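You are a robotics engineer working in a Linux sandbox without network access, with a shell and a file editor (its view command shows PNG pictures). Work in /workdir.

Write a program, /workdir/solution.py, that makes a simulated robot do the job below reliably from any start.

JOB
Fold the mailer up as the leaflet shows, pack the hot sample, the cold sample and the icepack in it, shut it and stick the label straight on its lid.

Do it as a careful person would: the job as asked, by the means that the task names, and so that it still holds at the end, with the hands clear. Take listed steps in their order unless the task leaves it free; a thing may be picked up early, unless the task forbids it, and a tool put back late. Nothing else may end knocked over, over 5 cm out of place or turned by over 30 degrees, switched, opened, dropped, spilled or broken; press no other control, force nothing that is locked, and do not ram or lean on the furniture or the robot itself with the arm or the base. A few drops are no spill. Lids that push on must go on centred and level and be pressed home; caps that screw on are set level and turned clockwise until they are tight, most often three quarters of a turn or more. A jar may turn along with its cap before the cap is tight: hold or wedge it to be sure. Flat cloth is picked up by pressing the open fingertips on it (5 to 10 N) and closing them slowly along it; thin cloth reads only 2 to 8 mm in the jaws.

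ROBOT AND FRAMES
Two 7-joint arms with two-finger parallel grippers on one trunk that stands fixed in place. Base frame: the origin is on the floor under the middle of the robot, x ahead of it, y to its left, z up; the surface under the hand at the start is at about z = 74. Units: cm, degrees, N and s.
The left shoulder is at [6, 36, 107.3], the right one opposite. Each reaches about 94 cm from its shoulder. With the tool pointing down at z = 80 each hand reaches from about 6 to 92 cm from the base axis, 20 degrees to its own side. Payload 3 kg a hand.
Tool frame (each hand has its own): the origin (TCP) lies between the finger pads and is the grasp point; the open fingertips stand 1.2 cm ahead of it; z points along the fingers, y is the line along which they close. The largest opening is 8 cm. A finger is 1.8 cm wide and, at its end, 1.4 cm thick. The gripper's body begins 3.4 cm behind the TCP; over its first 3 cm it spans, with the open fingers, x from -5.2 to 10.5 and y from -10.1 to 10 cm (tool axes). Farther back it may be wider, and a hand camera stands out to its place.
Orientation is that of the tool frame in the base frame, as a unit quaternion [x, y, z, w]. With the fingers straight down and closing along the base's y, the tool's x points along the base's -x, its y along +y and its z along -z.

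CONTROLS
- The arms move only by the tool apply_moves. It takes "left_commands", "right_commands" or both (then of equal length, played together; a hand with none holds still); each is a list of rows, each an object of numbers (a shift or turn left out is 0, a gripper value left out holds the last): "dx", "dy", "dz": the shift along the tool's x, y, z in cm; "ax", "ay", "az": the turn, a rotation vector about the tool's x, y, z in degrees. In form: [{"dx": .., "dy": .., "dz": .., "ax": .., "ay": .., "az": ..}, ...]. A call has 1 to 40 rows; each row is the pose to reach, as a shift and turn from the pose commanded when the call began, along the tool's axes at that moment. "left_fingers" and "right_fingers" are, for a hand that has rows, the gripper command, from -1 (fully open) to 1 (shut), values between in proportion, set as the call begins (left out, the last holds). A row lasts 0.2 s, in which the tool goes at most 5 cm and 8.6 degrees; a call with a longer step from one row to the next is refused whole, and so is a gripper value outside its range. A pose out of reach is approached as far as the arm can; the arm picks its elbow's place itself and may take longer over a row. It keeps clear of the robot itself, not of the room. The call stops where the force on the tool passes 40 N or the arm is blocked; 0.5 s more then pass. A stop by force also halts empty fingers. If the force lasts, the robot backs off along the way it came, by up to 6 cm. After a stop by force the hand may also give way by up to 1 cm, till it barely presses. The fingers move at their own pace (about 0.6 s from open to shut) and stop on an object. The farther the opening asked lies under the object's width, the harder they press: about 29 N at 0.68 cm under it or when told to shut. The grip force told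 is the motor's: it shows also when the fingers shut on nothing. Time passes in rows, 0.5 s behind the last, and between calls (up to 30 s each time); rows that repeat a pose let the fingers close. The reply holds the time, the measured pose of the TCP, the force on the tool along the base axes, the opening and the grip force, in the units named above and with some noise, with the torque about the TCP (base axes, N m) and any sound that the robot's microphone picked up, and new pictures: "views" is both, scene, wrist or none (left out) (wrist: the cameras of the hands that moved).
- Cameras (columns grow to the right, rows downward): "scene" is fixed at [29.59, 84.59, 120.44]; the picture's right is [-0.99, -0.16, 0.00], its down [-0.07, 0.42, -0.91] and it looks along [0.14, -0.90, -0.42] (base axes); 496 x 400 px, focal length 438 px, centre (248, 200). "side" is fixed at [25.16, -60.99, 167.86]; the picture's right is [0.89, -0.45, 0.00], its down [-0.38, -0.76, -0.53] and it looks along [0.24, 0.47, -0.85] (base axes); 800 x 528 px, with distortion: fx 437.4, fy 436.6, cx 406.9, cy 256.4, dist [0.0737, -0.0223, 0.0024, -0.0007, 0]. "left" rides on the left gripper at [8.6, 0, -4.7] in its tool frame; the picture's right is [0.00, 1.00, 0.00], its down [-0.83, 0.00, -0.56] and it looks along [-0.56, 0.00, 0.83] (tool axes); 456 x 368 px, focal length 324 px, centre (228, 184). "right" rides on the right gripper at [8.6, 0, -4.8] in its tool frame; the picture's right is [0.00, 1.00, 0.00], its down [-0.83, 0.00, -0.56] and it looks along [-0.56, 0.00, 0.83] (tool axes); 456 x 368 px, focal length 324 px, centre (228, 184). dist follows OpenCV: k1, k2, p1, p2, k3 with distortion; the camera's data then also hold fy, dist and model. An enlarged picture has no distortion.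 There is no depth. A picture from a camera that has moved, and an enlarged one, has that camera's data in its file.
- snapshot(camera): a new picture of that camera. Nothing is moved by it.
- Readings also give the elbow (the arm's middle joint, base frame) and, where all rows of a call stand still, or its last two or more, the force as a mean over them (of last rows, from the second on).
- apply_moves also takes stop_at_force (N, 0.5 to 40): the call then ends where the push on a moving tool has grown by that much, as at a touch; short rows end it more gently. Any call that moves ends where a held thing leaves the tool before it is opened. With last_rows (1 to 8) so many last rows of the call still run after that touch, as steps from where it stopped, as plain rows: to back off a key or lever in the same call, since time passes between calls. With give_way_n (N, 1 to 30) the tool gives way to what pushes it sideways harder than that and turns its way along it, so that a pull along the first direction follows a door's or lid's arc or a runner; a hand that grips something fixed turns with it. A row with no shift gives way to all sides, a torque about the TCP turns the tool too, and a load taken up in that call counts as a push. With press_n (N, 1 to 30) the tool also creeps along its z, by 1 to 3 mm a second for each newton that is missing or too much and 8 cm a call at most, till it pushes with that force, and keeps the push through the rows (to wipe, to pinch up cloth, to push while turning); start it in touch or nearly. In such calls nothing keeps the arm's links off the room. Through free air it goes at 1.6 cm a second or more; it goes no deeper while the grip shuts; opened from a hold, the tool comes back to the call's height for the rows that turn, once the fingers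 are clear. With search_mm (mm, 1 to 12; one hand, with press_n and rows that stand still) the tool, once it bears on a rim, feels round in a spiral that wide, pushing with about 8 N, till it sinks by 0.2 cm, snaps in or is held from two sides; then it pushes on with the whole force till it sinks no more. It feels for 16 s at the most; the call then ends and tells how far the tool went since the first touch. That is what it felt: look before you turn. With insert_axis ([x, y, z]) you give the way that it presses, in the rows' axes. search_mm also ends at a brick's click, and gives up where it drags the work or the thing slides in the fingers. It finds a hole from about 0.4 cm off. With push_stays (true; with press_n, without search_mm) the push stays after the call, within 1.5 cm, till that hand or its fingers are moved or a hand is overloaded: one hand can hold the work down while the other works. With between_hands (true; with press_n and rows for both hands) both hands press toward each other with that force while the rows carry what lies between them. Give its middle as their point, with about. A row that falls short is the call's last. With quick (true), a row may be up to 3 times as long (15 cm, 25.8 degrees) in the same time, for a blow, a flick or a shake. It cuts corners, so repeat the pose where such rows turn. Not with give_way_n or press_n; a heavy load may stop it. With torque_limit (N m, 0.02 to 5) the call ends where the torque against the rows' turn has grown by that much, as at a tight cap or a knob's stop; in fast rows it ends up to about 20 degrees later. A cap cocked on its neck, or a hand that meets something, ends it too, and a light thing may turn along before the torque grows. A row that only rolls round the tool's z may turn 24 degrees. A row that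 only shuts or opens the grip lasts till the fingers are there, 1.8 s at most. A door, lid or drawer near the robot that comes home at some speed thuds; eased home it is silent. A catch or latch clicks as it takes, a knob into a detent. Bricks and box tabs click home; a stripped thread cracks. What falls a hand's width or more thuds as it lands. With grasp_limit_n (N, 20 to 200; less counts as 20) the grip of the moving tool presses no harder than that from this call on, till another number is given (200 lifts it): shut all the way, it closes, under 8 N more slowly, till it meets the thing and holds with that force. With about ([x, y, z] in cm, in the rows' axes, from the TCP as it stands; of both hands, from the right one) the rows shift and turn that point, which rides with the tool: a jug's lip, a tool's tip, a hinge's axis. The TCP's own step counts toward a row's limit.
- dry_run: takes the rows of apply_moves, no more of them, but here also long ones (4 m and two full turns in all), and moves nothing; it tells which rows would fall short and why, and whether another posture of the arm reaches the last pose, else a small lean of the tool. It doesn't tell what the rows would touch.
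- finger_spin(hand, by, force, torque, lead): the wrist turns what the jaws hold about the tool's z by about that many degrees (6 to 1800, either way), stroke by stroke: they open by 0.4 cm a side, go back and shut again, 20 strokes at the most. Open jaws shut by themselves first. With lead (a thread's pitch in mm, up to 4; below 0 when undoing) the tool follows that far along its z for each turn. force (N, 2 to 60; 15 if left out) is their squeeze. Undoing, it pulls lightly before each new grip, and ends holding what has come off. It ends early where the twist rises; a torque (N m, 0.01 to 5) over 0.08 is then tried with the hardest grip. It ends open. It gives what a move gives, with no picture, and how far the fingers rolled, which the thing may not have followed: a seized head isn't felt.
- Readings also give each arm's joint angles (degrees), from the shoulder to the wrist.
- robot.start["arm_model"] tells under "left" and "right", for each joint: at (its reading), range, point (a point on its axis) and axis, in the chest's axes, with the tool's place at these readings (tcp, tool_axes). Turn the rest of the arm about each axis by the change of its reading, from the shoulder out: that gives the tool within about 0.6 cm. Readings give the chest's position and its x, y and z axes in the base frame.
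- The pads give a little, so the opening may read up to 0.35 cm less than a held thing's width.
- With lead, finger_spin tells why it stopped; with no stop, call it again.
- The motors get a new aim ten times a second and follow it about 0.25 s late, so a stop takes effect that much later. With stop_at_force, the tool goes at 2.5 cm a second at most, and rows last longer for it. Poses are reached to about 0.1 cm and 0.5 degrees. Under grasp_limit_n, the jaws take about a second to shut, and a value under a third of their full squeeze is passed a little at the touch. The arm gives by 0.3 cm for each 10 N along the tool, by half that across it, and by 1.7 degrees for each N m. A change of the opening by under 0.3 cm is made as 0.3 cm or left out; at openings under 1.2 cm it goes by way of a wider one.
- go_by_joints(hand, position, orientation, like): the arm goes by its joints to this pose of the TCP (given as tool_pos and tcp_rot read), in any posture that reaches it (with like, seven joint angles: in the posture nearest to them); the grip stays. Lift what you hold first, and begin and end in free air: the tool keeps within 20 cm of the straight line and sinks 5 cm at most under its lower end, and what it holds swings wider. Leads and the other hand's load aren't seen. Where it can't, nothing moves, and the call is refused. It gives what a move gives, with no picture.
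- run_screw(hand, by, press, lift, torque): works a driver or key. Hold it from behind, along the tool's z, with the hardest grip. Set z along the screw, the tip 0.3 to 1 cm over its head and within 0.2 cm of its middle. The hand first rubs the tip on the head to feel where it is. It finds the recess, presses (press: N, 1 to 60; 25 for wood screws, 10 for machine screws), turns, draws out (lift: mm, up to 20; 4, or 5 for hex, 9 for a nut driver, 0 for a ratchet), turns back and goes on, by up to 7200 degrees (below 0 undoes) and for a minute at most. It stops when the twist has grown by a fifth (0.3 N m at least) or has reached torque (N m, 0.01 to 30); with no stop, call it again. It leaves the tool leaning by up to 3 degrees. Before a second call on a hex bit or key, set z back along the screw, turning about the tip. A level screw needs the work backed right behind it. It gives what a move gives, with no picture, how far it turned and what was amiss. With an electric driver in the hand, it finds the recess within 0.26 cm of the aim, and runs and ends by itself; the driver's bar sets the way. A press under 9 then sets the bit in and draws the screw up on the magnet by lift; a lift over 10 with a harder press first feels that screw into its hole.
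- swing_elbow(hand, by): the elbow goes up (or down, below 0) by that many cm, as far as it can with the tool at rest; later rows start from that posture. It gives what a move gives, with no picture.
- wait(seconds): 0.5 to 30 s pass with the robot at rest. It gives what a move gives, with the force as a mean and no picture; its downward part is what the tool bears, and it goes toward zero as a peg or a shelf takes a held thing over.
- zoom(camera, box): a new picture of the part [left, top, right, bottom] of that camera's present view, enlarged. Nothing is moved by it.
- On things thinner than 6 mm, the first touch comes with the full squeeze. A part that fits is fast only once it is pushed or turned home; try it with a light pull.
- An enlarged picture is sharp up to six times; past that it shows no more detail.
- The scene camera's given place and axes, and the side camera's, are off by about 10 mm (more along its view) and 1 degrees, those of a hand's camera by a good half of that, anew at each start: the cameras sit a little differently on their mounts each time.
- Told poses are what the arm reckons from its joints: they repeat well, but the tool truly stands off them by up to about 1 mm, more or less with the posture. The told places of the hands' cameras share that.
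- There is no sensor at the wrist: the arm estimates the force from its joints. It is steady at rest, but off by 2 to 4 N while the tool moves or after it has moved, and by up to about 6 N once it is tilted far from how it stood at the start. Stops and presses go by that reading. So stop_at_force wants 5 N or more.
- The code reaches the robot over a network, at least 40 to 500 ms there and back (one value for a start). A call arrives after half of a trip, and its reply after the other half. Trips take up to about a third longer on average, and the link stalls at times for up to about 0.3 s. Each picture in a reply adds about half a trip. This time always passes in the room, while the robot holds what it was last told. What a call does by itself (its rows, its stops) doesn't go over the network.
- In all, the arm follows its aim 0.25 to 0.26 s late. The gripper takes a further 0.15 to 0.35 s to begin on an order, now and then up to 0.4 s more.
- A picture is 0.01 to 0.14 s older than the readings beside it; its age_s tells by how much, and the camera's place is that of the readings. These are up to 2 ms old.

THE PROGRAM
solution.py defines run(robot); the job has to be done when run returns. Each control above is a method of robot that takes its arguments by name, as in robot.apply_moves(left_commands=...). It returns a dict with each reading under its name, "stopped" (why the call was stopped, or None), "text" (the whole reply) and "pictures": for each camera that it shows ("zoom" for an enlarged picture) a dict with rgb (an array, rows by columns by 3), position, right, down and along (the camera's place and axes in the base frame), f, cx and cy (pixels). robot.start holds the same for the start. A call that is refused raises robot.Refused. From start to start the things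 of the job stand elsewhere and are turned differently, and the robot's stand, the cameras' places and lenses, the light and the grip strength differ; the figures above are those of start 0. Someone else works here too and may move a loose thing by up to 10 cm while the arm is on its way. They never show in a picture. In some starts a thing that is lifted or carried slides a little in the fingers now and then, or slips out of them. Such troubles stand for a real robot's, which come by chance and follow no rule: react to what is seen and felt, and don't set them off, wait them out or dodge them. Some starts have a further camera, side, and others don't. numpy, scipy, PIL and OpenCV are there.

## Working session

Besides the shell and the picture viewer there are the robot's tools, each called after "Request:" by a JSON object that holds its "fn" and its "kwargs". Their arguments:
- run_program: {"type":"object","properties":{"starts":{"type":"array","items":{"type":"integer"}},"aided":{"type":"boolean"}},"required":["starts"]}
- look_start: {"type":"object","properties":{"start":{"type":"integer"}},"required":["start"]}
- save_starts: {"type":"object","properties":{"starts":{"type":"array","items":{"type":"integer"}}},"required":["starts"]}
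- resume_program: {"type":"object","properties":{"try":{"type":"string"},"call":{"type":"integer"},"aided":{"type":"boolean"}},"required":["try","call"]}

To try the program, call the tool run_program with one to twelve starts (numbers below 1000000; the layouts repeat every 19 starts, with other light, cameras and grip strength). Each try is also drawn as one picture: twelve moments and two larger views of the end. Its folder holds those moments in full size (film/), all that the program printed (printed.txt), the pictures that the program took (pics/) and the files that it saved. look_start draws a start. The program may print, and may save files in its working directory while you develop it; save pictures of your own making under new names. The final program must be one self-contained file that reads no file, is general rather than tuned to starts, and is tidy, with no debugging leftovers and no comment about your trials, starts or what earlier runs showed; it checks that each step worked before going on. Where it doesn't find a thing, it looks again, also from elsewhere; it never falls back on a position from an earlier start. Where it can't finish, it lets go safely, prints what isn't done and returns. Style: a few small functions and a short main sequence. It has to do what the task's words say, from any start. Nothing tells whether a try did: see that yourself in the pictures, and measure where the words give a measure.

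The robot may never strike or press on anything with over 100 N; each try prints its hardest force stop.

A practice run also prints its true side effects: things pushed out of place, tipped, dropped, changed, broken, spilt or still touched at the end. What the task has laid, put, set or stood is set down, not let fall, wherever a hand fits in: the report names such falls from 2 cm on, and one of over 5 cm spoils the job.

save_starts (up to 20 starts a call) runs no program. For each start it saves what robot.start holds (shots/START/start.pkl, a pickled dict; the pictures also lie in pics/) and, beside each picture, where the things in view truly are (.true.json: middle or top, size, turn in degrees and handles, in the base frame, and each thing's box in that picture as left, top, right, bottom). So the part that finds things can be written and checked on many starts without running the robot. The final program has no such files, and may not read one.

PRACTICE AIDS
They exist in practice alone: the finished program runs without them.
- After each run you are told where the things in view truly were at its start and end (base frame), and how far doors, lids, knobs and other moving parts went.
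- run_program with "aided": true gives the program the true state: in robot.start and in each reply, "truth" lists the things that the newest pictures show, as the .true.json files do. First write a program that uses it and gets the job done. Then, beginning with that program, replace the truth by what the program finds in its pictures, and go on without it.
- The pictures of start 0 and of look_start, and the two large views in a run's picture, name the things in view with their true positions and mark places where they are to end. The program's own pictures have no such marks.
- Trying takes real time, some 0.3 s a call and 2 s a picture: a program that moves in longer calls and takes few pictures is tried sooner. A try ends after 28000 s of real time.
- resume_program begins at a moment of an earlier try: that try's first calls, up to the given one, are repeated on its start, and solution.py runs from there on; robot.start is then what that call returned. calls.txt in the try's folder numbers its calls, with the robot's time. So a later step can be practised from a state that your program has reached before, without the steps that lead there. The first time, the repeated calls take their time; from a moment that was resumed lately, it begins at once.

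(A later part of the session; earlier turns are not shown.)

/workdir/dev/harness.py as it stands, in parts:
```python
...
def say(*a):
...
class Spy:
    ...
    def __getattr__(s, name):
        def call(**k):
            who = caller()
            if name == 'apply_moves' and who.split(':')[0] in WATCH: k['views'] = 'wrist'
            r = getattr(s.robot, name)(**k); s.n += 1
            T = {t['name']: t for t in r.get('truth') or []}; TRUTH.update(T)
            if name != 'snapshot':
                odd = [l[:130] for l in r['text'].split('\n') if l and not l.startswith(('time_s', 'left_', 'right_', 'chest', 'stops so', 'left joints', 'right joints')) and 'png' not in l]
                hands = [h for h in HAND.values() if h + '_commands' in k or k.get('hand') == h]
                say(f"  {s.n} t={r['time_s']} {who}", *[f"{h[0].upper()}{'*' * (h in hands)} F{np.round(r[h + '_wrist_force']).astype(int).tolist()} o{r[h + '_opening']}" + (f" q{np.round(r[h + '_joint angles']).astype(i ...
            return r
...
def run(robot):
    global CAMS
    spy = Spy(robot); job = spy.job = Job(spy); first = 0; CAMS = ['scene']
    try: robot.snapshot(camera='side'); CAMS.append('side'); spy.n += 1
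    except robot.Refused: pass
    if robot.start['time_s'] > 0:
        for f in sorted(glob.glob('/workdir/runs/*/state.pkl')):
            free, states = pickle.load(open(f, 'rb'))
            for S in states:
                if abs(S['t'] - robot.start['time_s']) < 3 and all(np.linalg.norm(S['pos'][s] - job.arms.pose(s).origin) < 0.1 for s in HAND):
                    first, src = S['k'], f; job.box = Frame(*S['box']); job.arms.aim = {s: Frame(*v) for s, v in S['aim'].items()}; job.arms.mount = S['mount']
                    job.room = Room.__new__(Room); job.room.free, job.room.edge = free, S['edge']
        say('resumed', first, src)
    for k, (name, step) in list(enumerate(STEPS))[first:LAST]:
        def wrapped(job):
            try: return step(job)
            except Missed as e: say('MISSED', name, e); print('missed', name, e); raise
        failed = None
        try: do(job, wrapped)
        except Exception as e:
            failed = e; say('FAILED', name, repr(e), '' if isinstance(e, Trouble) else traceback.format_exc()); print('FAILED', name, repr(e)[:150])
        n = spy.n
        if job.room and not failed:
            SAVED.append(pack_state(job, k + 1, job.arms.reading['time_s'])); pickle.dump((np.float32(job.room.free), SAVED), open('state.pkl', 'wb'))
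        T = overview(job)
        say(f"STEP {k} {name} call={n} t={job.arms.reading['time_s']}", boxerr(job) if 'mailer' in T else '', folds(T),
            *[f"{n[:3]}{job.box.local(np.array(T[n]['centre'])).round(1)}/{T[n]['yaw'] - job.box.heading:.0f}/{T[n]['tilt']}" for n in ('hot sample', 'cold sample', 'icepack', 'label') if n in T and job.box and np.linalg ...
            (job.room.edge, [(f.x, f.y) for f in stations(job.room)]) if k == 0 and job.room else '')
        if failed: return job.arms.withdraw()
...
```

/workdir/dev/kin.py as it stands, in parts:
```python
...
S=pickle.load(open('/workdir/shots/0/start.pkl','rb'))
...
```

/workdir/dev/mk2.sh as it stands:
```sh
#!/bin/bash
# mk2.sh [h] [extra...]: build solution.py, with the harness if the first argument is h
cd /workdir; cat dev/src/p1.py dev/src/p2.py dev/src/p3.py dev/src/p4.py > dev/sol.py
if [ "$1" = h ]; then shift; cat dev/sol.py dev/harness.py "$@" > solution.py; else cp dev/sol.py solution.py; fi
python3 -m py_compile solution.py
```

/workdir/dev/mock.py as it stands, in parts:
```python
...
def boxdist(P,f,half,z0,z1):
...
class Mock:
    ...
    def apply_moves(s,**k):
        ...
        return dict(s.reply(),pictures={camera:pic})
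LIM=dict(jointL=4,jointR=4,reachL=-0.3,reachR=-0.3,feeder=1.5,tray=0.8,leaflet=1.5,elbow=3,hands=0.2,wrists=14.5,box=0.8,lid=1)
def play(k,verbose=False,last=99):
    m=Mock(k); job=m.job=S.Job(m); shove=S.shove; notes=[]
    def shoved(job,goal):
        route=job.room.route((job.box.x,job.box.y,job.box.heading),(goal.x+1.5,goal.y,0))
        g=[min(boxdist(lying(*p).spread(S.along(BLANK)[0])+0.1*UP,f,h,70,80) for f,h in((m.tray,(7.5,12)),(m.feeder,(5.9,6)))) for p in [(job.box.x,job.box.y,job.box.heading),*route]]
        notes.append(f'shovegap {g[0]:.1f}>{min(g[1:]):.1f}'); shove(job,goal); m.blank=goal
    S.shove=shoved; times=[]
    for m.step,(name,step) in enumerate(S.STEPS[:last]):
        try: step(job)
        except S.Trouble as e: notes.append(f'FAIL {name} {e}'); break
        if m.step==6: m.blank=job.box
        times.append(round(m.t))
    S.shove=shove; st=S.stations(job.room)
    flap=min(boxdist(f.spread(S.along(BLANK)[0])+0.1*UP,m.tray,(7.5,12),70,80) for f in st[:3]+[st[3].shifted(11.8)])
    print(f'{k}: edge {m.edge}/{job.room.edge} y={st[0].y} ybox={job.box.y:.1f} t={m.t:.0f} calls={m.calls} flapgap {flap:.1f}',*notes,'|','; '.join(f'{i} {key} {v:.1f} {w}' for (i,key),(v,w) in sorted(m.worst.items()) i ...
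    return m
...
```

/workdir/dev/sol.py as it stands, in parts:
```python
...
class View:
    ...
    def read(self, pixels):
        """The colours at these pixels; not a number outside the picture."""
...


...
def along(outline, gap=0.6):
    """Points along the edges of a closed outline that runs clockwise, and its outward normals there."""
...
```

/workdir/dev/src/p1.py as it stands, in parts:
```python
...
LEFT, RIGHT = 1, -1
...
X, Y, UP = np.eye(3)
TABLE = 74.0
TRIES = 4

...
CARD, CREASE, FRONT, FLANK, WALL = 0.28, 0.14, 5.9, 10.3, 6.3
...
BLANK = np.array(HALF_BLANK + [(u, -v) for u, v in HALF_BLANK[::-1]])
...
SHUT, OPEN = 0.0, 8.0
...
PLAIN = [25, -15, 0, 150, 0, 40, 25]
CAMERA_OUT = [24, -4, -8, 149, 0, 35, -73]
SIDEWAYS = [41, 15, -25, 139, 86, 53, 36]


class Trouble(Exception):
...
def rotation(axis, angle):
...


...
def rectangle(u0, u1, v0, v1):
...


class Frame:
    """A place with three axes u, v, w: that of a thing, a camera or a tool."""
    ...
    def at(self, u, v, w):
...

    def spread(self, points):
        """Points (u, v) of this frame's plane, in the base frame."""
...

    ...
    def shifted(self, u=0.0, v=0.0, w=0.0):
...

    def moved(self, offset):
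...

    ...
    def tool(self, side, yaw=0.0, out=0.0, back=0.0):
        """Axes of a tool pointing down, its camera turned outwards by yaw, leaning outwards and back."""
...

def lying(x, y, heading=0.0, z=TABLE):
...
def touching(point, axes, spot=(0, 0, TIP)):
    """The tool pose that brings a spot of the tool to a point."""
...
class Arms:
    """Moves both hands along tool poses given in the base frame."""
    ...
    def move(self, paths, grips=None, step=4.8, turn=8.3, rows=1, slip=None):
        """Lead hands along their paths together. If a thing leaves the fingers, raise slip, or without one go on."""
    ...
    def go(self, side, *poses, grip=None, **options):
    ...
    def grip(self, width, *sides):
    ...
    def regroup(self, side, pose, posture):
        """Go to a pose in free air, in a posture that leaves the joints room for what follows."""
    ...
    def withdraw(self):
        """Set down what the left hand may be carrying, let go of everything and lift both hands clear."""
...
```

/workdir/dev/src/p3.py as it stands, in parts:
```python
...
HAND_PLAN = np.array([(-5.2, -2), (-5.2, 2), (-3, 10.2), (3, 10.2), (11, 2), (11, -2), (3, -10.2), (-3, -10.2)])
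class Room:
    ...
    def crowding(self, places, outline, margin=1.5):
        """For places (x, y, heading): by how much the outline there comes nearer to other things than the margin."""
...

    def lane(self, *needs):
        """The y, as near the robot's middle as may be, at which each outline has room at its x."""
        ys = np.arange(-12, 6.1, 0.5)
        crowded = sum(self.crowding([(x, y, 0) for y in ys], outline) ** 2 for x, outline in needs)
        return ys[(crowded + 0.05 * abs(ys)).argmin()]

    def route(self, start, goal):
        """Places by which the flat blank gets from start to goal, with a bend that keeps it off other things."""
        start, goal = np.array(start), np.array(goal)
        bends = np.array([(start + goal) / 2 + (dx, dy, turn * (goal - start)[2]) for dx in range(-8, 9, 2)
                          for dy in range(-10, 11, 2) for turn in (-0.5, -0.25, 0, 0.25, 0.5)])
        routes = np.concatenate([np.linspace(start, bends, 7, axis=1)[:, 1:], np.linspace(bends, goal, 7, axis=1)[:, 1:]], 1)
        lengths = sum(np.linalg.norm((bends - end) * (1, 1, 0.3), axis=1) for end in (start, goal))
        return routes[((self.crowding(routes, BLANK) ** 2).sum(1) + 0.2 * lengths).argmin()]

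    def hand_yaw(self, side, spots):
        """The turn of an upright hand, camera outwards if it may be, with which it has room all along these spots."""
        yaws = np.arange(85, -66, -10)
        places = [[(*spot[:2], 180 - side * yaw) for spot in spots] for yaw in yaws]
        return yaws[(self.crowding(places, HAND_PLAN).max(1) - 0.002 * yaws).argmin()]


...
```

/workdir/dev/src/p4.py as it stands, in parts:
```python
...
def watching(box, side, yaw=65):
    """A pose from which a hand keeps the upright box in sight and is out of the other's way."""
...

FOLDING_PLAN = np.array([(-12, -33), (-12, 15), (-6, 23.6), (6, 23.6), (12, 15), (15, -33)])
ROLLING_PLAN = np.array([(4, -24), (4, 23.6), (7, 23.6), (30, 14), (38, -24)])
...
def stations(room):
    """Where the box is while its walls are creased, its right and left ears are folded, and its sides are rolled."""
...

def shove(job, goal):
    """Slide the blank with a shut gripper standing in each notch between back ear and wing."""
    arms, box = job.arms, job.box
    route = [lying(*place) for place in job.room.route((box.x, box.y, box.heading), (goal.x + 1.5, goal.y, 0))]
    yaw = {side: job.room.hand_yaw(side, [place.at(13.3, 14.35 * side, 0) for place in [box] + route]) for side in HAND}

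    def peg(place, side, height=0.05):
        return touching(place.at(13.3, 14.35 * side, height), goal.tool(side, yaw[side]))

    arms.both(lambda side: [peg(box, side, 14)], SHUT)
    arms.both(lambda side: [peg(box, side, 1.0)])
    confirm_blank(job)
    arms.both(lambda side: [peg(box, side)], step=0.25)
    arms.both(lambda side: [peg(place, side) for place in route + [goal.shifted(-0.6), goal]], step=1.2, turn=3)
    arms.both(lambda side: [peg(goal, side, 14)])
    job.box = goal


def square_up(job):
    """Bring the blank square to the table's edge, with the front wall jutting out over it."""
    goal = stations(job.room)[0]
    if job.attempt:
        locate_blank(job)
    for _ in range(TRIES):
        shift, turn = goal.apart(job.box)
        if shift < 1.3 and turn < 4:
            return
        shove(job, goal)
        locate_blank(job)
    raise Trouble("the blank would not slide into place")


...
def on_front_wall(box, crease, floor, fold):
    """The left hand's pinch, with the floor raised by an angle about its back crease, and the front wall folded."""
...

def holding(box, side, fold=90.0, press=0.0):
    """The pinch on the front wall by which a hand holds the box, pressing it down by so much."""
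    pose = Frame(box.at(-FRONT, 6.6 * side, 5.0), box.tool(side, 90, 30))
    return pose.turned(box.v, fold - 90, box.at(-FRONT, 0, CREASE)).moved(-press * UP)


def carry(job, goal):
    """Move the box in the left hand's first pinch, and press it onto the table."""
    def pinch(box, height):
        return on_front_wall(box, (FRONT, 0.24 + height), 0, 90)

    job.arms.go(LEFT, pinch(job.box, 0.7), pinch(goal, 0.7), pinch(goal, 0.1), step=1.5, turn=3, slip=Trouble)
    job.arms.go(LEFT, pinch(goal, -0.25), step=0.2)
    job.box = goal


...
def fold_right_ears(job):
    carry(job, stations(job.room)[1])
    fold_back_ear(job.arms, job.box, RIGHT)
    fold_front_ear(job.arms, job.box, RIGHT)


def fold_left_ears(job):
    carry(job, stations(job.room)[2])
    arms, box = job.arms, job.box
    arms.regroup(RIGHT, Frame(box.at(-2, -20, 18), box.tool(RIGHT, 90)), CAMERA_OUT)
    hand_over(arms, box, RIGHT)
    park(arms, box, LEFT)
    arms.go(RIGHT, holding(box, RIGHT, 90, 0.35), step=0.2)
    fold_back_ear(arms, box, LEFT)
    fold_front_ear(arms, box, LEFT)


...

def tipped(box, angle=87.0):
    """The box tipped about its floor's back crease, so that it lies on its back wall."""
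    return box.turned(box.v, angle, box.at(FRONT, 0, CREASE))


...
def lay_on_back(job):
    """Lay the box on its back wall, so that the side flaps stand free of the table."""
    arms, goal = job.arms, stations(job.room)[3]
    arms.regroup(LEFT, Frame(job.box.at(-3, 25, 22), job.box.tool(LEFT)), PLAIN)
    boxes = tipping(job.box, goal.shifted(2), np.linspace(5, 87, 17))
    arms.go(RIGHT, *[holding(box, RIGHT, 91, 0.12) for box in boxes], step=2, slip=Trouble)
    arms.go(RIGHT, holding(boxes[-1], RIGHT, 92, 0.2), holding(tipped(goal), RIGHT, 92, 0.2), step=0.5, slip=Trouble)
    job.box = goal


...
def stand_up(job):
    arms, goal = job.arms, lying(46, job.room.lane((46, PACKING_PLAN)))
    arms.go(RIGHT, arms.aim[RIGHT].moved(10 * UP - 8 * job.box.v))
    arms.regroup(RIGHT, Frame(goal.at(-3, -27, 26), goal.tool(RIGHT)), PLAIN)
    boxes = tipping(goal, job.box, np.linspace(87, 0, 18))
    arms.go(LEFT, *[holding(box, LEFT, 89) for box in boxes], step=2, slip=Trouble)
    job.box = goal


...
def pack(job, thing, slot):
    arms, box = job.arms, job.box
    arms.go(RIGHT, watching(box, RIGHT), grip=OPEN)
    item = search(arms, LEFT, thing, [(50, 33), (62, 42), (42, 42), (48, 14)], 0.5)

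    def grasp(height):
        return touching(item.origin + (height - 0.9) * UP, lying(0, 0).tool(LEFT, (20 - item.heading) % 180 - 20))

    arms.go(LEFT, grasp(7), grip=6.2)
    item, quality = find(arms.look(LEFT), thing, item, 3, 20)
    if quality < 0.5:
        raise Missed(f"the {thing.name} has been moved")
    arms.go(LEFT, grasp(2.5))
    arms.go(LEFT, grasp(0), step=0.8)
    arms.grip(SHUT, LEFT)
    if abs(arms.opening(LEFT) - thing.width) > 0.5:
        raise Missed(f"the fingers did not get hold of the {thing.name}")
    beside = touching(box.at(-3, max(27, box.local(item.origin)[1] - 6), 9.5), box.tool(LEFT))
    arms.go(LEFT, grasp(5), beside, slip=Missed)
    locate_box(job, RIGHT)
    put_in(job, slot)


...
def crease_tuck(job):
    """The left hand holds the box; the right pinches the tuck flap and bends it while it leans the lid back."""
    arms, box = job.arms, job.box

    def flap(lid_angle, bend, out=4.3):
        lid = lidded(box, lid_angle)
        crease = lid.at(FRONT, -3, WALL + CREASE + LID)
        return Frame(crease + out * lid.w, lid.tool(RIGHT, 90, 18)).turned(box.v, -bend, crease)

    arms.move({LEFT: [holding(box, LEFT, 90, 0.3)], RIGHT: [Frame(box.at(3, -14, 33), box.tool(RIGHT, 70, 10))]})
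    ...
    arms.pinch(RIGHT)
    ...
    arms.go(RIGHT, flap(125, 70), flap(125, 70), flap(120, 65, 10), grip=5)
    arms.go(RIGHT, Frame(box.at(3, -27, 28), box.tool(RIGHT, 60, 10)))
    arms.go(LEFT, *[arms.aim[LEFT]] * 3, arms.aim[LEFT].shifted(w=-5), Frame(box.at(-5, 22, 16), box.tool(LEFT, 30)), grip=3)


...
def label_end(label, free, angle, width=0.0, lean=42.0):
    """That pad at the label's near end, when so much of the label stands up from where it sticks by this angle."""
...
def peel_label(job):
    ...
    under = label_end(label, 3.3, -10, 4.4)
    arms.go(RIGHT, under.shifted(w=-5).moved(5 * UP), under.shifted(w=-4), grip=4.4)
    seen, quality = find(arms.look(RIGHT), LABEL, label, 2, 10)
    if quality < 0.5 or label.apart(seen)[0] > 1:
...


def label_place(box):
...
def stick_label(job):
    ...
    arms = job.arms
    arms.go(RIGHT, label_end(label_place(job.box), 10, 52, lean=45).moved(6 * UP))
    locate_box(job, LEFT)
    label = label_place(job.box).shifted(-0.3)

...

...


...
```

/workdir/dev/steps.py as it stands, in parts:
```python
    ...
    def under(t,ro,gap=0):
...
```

```bash
cd /workdir; python3 - <<'EOF'
p='dev/src/p3.py'; s=open(p).read()
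old=s[s.index('    def lane(self'):s.index('    def route(self')]
new='''    def station(self, outline, xs, closest, start=None):
        """A place square to the robot where the outline has room, also on the way from start.

        The nearer its x comes to the closest that the arms can work at, the nearer it keeps to the robot's middle.
        """
        places = np.array([(x, y, 0) for x in xs for y in np.arange(-12, 8, 0.5) if abs(y) < 3 + 2 * (x - closest)])
        cost = self.crowding(places, outline) ** 2 + 0.04 * abs(places[:, 1]) + 0.04 * abs(places[:, 0] - xs[0])
        if start:
            cost += self.crowding((places + (start.x, start.y, 0)) / 2, outline, 0.5) ** 2
        return lying(*places[cost.argmin()])

'''
s=s.replace(old,new); open(p,'w').write(s)
p='dev/src/p4.py'; s=open(p).read()
old=s[s.index('FOLDING_PLAN = '):s.index('def shove(')]
s=s.replace(old,'')
s=s.replace("    goal = stations(job.room)[0]\n","    goal = job.room.station(BLANK, [job.room.edge + 9.2], 32)\n")
s=s.replace('''def holding(box''','''EARS_PLAN = {LEFT: np.array([(-6, -23.6), (-6, 23.6), (6, 23.6), (10, 15), (10, -15), (6, -23.6)]),
             RIGHT: np.array([(-9, -25), (-6, 23.6), (6, 23.6), (10, 15), (20, -24), (11, -30)])}


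def holding(box''',1)
s=s.replace('''def carry(job, goal):
    """Move the box in the left hand's first pinch, and press it onto the table."""
    def pinch(box, height):
        return on_front_wall(box, (FRONT, 0.24 + height), 0, 90)

''','''def make_room(job, side):
    """Move the box in the left hand's first pinch to where one side's ears can be folded, and press it down there."""
    def pinch(box, height):
        return on_front_wall(box, (FRONT, 0.24 + height), 0, 90)

    goal = job.room.station(EARS_PLAN[side], [x for x in (42, 40, 44, 38, 46, 48) if x > job.room.edge + 6.5], 38, job.box)
''')
s=s.replace("carry(job, stations(job.room)[1])","make_room(job, RIGHT)").replace("carry(job, stations(job.room)[2])","make_room(job, LEFT)")
s=s.replace('''def tipped(box''','''ROLLING_PLAN = np.array([(4, -24), (4, 23.6), (7, 23.6), (22, 21), (30, 12), (35, -21), (20, -24)])
PACKING_PLAN = np.array([(-14, -22), (-10, 19), (8, 19), (16, 14), (16, -22)])


def tipped(box''',1)
s=s.replace("    arms, goal = job.arms, stations(job.room)[3]\n","    arms, room = job.arms, job.room\n    goal = room.station(ROLLING_PLAN, [x for x in (35, 33, 37, 31.6) if x < room.edge + 9.5], 31.6, job.box)\n")
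s=s.replace("lying(46, job.room.lane((46, PACKING_PLAN)))","job.room.station(PACKING_PLAN, [46], 42)")
old=s[s.index('    def grasp(height):'):s.index('    arms.go(LEFT, grasp(7), grip=6.2)')]
new='''    def grasp(height):
        axes, away = lying(0, 0).tool(LEFT, (20 - item.heading) % 180 - 20), item.origin[:2] - LEFT_SHOULDER
        lean = max(0, 2.6 * (29.5 + 0.35 * height - np.linalg.norm(away))) * (axes[:2, 1] @ away) / np.linalg.norm(away)
        return touching(item.origin + (height - 0.9) * UP, axes @ rotation(X, lean))

'''
s=s.replace(old,new)
s=s.replace('''    arms.go(RIGHT, Frame(box.at(3, -27, 28), box.tool(RIGHT, 60, 10)))
''','''    arms.go(RIGHT, Frame(box.at(3, -22, 30), box.tool(RIGHT, 60, 10)))
    arms.regroup(RIGHT, watching(box, RIGHT), PLAIN)
''')
open(p,'w').write(s)
p='dev/src/p1.py'; s=open(p).read()
s=s.replace("TABLE = 74.0\n","TABLE, LEFT_SHOULDER = 74.0, (6, 36)\n"); open(p,'w').write(s)
p='dev/mock.py'; s=open(p).read()
s=s.replace("st=S.stations(job.room)","st=[b for i,b in sorted({t[0]:t[4] for t in m.trace if t[0] in(1,2,3,4,7)}.items())]; st+=st[-1:]*(5-len(st))")
s=s.replace("flap=min(boxdist(f.spread(S.along(BLANK)[0])+0.1*UP,m.tray,(7.5,12),70,80) for f in st[:3]+[st[3].shifted(11.8)])","flap=np.array([boxdist(f.spread(S.along(o)[0])+0.1*UP,m.tray,(7.5,12),70,80) for f,o in zip(st,(BLANK,S.EARS_PLAN[1],S.EARS_PLAN[1],S.ROLLING_PLAN))])")
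s=s.replace("y={st[0].y} ybox={job.box.y:.1f}","{[(round(float(b.x)),round(float(b.y),1)) for b in st]}").replace("flapgap {flap:.1f}","flapgap {flap}")
s=s.replace("elbow=3,","elbow=-2,").replace("jointL=4,jointR=4","jointL=2,jointR=2")
s=s.replace("if v<LIM[key])","if v<LIM[key] and not(i==7 and key in('jointR','reachR','wrists')))")
open(p,'w').write(s)
p='dev/harness.py'; s=open(p).read()
s=s.replace("(job.room.edge, [(f.x, f.y) for f in stations(job.room)]) if k == 0 and job.room else '')","(job.room.edge, round(job.box.x, 1), round(job.box.y, 1)) if job.room else '')")
open(p,'w').write(s)
EOF
cat > dev/mockall.sh <<'EOF'
export OMP_NUM_THREADS=1; cd /workdir; (python3 dev/mock.py 16 0 1 2 3 4 5 6 7 8 > /tmp/m1.txt 2>&1 &  python3 dev/mock.py 9 10 11 12 13 14 15 17 18 > /tmp/m2.txt 2>&1; wait); cat /tmp/m1.txt /tmp/m2.txt
EOF
dev/mk2.sh h; bash dev/mockall.sh
```

```text
16: edge 23/22.75 [(32, 0.0), (42, 0.0), (42, 0.0), (32, -2.5), (46, 0.0)] t=407 calls=186 flapgap [9.  2.2 2.2 4.5] shovegap 4.6>5.4 |  
0: edge 23/22.75 [(32, -0.5), (42, -5.0), (42, -5.0), (32, -2.5), (46, -0.5)] t=428 calls=186 flapgap [ 1.8  0.6  0.6 -0.4] shovegap 0.3>0.9 | 10 jointL 1.8 pack:841 q4; 10 reachL -0.5 pack:835; 14 jointR 0.0 stick_label:1014 q6; 14 reachR -9.6 stick_label:1026; 15 jointR 0.0 press_label:1040 q7; 15 reachR -13.5 press_label:1042 
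1: edge 33/32.75 [(42, -8.0), (40, -4.5), (42, -8.0), (35, -7.0), (46, -3.5)] t=417 calls=186 flapgap [1.7 0.2 1.  0.7] shovegap 3.9>0.4 | 1 feeder 0.6 shove:533; 1 reachL -0.7 raise_walls:595; 2 reachR -0.4 fold_front_ear:662 
2: edge 23/22.75 [(32, -0.5), (42, -4.0), (42, -4.0), (32, -2.5), (46, 0.0)] t=426 calls=186 flapgap [1.5 1.3 1.3 1. ] shovegap 6.5>1.1 | 13 elbow -2.7 peel_label:997; 13 jointR 0.0 peel_label:997 q6; 13 reachR -0.6 peel_label:996; 14 jointR 0.0 stick_label:1024 q5; 14 reachR -10.4 stick_label:1026; 15 jointR 0.0 press_label:1040 q7; 15 reachR -12.8 press_label:1042 
3: edge 33/32.75 [(42, 0.0), (42, 2.0), (42, 0.0), (35, 0.0), (46, 0.0)] t=421 calls=186 flapgap [4.9 2.7 4.7 5.5] shovegap 2.6>2.1 | 1 feeder 1.0 shove:533 
4: edge 23/22.75 [(32, -0.0), (42, 7.5), (42, 0.0), (32, 0.0), (46, 0.0)] t=428 calls=186 flapgap [12.   1.7  8.9  9.8] shovegap 0.3>1.9 |  
5: edge 33/32.75 [(42, -2.0), (40, 0.0), (40, 0.0), (35, -3.5), (46, 0.0)] t=419 calls=186 flapgap [1.5 1.5 1.5 1.8] shovegap 1.4>-0.1 |  
6: edge 33/32.75 [(42, -0.0), (42, 0.0), (42, 0.0), (35, 0.0), (46, 0.0)] t=414 calls=186 flapgap [5.4 5.3 5.3 5.4] shovegap 7.5>5.4 | 13 jointR 0.1 peel_label:992 q5; 13 reachR -0.6 peel_label:992; 15 elbow -4.3 press_label:1042 
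7: edge 28/27.75 [(37, 0.0), (42, 3.0), (42, 0.0), (35, 0.0), (46, 0.0)] t=430 calls=186 flapgap [9.7 3.2 5.6 6.1] shovegap 2.3>3.2 |  
8: edge 23/22.75 [(32, 0.0), (42, 2.0), (42, 0.0), (32, -2.5), (46, 0.0)] t=421 calls=186 flapgap [11.9  6.6  8.5 11.5] shovegap 6.5>7.3 | 13 jointR 0.0 peel_label:992 q5 
9: edge 23/22.75 [(32, 0.0), (42, 1.5), (42, 0.0), (32, -2.0), (46, 0.0)] t=422 calls=186 flapgap [11.8  4.5  5.2  7. ] shovegap 3.8>4.2 | 13 jointR 0.0 peel_label:996 q5; 13 reachR -0.4 peel_label:992 
10: edge 23/22.75 [(32, -0.0), (42, 3.5), (42, 0.0), (32, -2.5), (46, 0.0)] t=429 calls=186 flapgap [11.9  2.   5.5  9.5] shovegap 4.4>2.6 | 13 jointR 0.2 peel_label:997 q5 
11: edge 33/32.75 [(42, 0.0), (42, 0.0), (42, 0.0), (35, 0.0), (46, 0.0)] t=423 calls=186 flapgap [11.8 11.6 11.6 12. ] shovegap 2.6>4.0 |  
12: edge 33/32.75 [(42, -5.5), (42, -6.0), (42, -6.0), (35, -9.5), (46, -4.0)] t=427 calls=186 flapgap [1.5 1.5 1.5 3.4] shovegap 5.5>0.9 | 13 elbow -4.6 peel_label:996; 14 jointR 0.0 stick_label:1014 q1; 14 reachR -6.0 stick_label:1014 
13: edge 33/32.75 [(42, -0.0), (42, 0.0), (42, 0.0), (37, -11.0), (46, -3.0)] t=426 calls=186 flapgap [2.6 1.8 1.8 5.4] shovegap 3.0>1.4 | 1 tray -0.0 shove:533; 4 jointL 1.3 lock_flap:772 q2; 4 reachL -2.1 lock_flap:769; 5 jointL 1.9 roll_right_side:789 q4; 5 reachL -10.6 lock_flap:761; 5 wrists 13.2 lock_flap:769; 6 jointL 1.9 stand_up:802 q4; 6 reachL -37.8 stand_up:802; 7 jointL 1.9 crease_tuck:862 q4; 7 reachL -41.7 crease_tuck:870; 8 jointL 0.0 pack:835 q2; 8 reachL -42.6 put_in:817; 9 jointL 0.0 pack:835 q2; 9 reachL -41.4 put_in:817; 10 jointL 0.0 pack:835 q2; 10 reachL -41.9 pack:841; 11 jointL 1.9 crease_wings:897 q4; 11 reachL -43.5 crease_wings:897; 13 jointR 0.0 peel_label:992 q5; 13 reachR -0.6 peel_label:992 
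14: edge 23/22.75 [(32, -1.5), (40, -6.5), (42, -8.5), (32, -2.5), (46, -6.0)] t=428 calls=186 flapgap [ 0.1  1.6  1.8 -3.8] shovegap 0.7>0.2 | 2 jointR 1.6 fold_front_ear:662 q4; 13 jointR 0.1 peel_label:997 q5; 13 reachR -1.3 peel_label:992; 15 elbow -2.9 press_label:1042 
15: edge 28/27.75 [(37, 0.0), (42, 5.0), (42, 0.0), (35, 0.0), (46, 0.0)] t=426 calls=186 flapgap [12.9  5.   8.5  8. ] shovegap 5.6>6.0 | 1 feeder -0.1 shove:532 
17: edge 33/32.75 [(42, -0.0), (42, 0.0), (42, 0.0), (35, -8.0), (46, -2.0)] t=429 calls=186 flapgap [2.2 1.5 1.5 3.6] shovegap 3.2>1.1 | 13 jointR 0.5 peel_label:996 q5; 13 reachR -0.7 peel_label:992 
18: edge 33/32.75 [(42, -0.0), (42, 0.0), (42, 0.0), (35, 0.0), (46, 0.0)] t=410 calls=186 flapgap [6.6 6.4 6.4 7.3] shovegap 6.2>6.0 |  
```

```bash
cd /workdir; grep -h -i "reach" runs/*/printed.txt runs/*/calls.txt 2>/dev/null | cut -c1-420 | sort | uniq | head -12; cat dev/lib0.py | sed -n 1,80p | grep -n "reach\|stopped" ; head -5 runs/093_start16/calls.txt; ls runs/093_start16
```

```text
    (-70, 45) every row is in reach
    (0, 30) every row is in reach
    (0, 50) every row is in reach
    (90, 20) every row is in reach
    (90, 30) every row is in reach
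    (90, 45) every row is in reach
    (90, 60) every row is in reach
(-5, 2.6, 0) left hand would fall short: row 9, 10, 11, 12, 13, 14, 15, 16, 17, 18, 19, 20 (row 9: the arm would meet the other arm; short by 1.0 cm and 0.0 degrees; no clear posture reaches the last pose from here)
(-90, 20, 90, 20) every row is in reach
(-90, 30, -90, 30) every row is in reach
(-90, 45, -90, 45) every row is in reach
(-90, 45, 90, 0) every row is in reach
47:            if s.last['stopped']:
48:                print('STOPPED',s.last['stopped'])
1 2.2 s apply_moves
2 5.5 s apply_moves
3 8.8 s apply_moves
4 10.0 s apply_moves
5 11.5 s apply_moves
calls.txt
film
film.png
pics
printed.txt
solution.py
state.pkl
```

```bash
cd /workdir; python3 - <<'EOF'
p='dev/src/p4.py'; s=open(p).read()
s=s.replace("ROLLING_PLAN = np.array([(4, -24), (4, 23.6), (7, 23.6), (22, 21), (30, 12), (35, -21), (20, -24)])","ROLLING_PLAN = np.array([(4, -24), (4, 23.6), (10, 23), (15, 19.6), (30, 8), (34, -21), (20, -24)])")
s=s.replace("[x for x in (35, 33, 37, 31.6) if x < room.edge + 9.5], 31.6, job.box)","[x for x in (35, 33, 31.6) if x < room.edge + 9.5], 31, job.box)")
s=s.replace("[job.room.edge + 9.2], 32)","[job.room.edge + 9.2], 32)")
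s=s.replace('''    arms.go(RIGHT, label_end(label_place(job.box), 10, 52, lean=45).moved(6 * UP))
''','''    arms.regroup(RIGHT, label_end(label_place(job.box), 10, 52, lean=45).moved(8 * UP), REACHING_OUT)
''')
s=s.replace('''    arms.go(RIGHT, under.shifted(w=-5).moved(5 * UP), under.shifted(w=-4), grip=4.4)
''','''    arms.regroup(RIGHT, under.shifted(w=-3).moved(12 * UP), REACHING_OUT)
    arms.go(RIGHT, under.shifted(w=-5).moved(4 * UP), under.shifted(w=-4), grip=4.4)
''')
open(p,'w').write(s)
p='dev/src/p3.py'; s=open(p).read()
s=s.replace("return routes[((self.crowding(routes, BLANK) ** 2).sum(1) + 0.2 * lengths).argmin()]","crowded = np.maximum(self.crowding(routes, BLANK), self.crowding(routes, rectangle(12, 14.6, -16.2, 16.2)))\n        return routes[((crowded ** 2).sum(1) + 0.2 * lengths).argmin()]")
s=s.replace("self.crowding(places, HAND_PLAN).max(1)","self.crowding(places, HAND_PLAN, 4).max(1)")
open(p,'w').write(s)
p='dev/src/p1.py'; s=open(p).read()
s=s.replace("SIDEWAYS = [41, 15, -25, 139, 86, 53, 36]\n","SIDEWAYS = [41, 15, -25, 139, 86, 53, 36]\nREACHING_OUT = [25, 5, 0, 150, -110, 28, 50]\n"); open(p,'w').write(s)
p='dev/harness.py'; s=open(p).read()
s=s.replace("glob.glob('/workdir/runs/*/state.pkl')","glob.glob('/workdir/runs/*/steps.pkl')").replace("open('state.pkl', 'wb')","open('steps.pkl', 'wb')")
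s=s.replace("(f\" q{np.round(r[h + '_joint angles']).astype(int).tolist()}\" if h in hands else '')","(f\" q{np.round(r[h + '_joint angles']).astype(int).tolist()} e{r[h + '_elbow'][1]:.0f}\" if h in hands else '')").replace("l[:130]","l[:260]")
open(p,'w').write(s)
EOF
cat > dev/x1.py <<'EOF'

WATCH = ()
def locate_box(job, *s): pass
def check_shut(job, s): pass
def air_pinch(self, *sides, failure=None): self.grip(SHUT, *sides)
Arms.pinch = air_pinch
def prep(job):
    arms = job.arms; goal = job.box = job.room.station(PACKING_PLAN, [46], 42)
    arms.regroup(RIGHT, Frame(goal.at(-3, -27, 26), goal.tool(RIGHT)), PLAIN)
    arms.regroup(LEFT, holding(goal, LEFT, 89).moved(10 * UP), [33, 20, 8, 142, 99, 20, -146])
def after(job):
    job.arms.move({LEFT: [watching(job.box, LEFT)], RIGHT: [Frame(job.box.at(0, -30, 28), job.box.tool(RIGHT))]})
def reach_test(job):
    arms = job.arms; arms.regroup(LEFT, Frame((75, 30, 108), job.box.tool(LEFT)), PLAIN)
    for rows in ([dict(dx=-4.0 * k) for k in range(1, 8)], [dict(dx=0.0)] * 2, [dict(dx=4.0)] * 2):
        r = arms.robot.apply_moves(left_commands=rows); say(r['left_tool_pos'], r['stopped'])
def tolerant(f):
    def g(job):
        try: f(job)
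        except Missed: raise
        except (Trouble, job.arms.robot.Refused) as e: say('TROUBLE', e); print('trouble', str(e)[:100]); job.arms.withdraw()
    return g
STEPS = [STEPS[0], ('prep', prep)] + [(n, tolerant(f)) for n, f in STEPS[7:11] + [('after', after)] + STEPS[13:15] + [('reach', reach_test)]]
EOF
dev/mk2.sh h dev/x1.py; python3 dev/mock.py 15 13 14 0
```

```text
15: edge 28/27.75 [(37, 0.0), (42, 5.0), (42, 0.0), (35, 0.0), (46, 0.0)] t=430 calls=187 flapgap [12.9  5.   8.5 10.4] shovegap 5.6>6.0 |  
13: edge 33/32.75 [(42, -0.0), (42, 0.0), (42, 0.0), (35, -3.0), (46, -3.0)] t=429 calls=187 flapgap [2.6 1.8 1.8 3.2] shovegap 3.0>1.4 | 1 tray 0.1 shove:535 
14: edge 23/22.75 [(32, -1.5), (40, -6.5), (42, -8.5), (32, -3.5), (46, -6.0)] t=430 calls=187 flapgap [0.1 1.6 1.8 1.4] shovegap 0.7>0.2 | 2 jointR 1.6 fold_front_ear:664 q4; 5 jointR 1.8 swing_flap_over:741 q4; 13 jointR 0.2 peel_label:999 q5; 13 reachR -1.8 peel_label:995 
0: edge 23/22.75 [(32, -0.5), (42, -5.0), (42, -5.0), (32, -4.0), (46, -0.5)] t=430 calls=187 flapgap [1.8 0.6 0.6 2.7] shovegap 0.3>0.9 | 5 jointR 1.6 swing_flap_over:741 q4; 10 jointL 1.8 pack:843 q4; 10 reachL -0.7 pack:837; 13 elbow -6.7 peel_label:999 
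```

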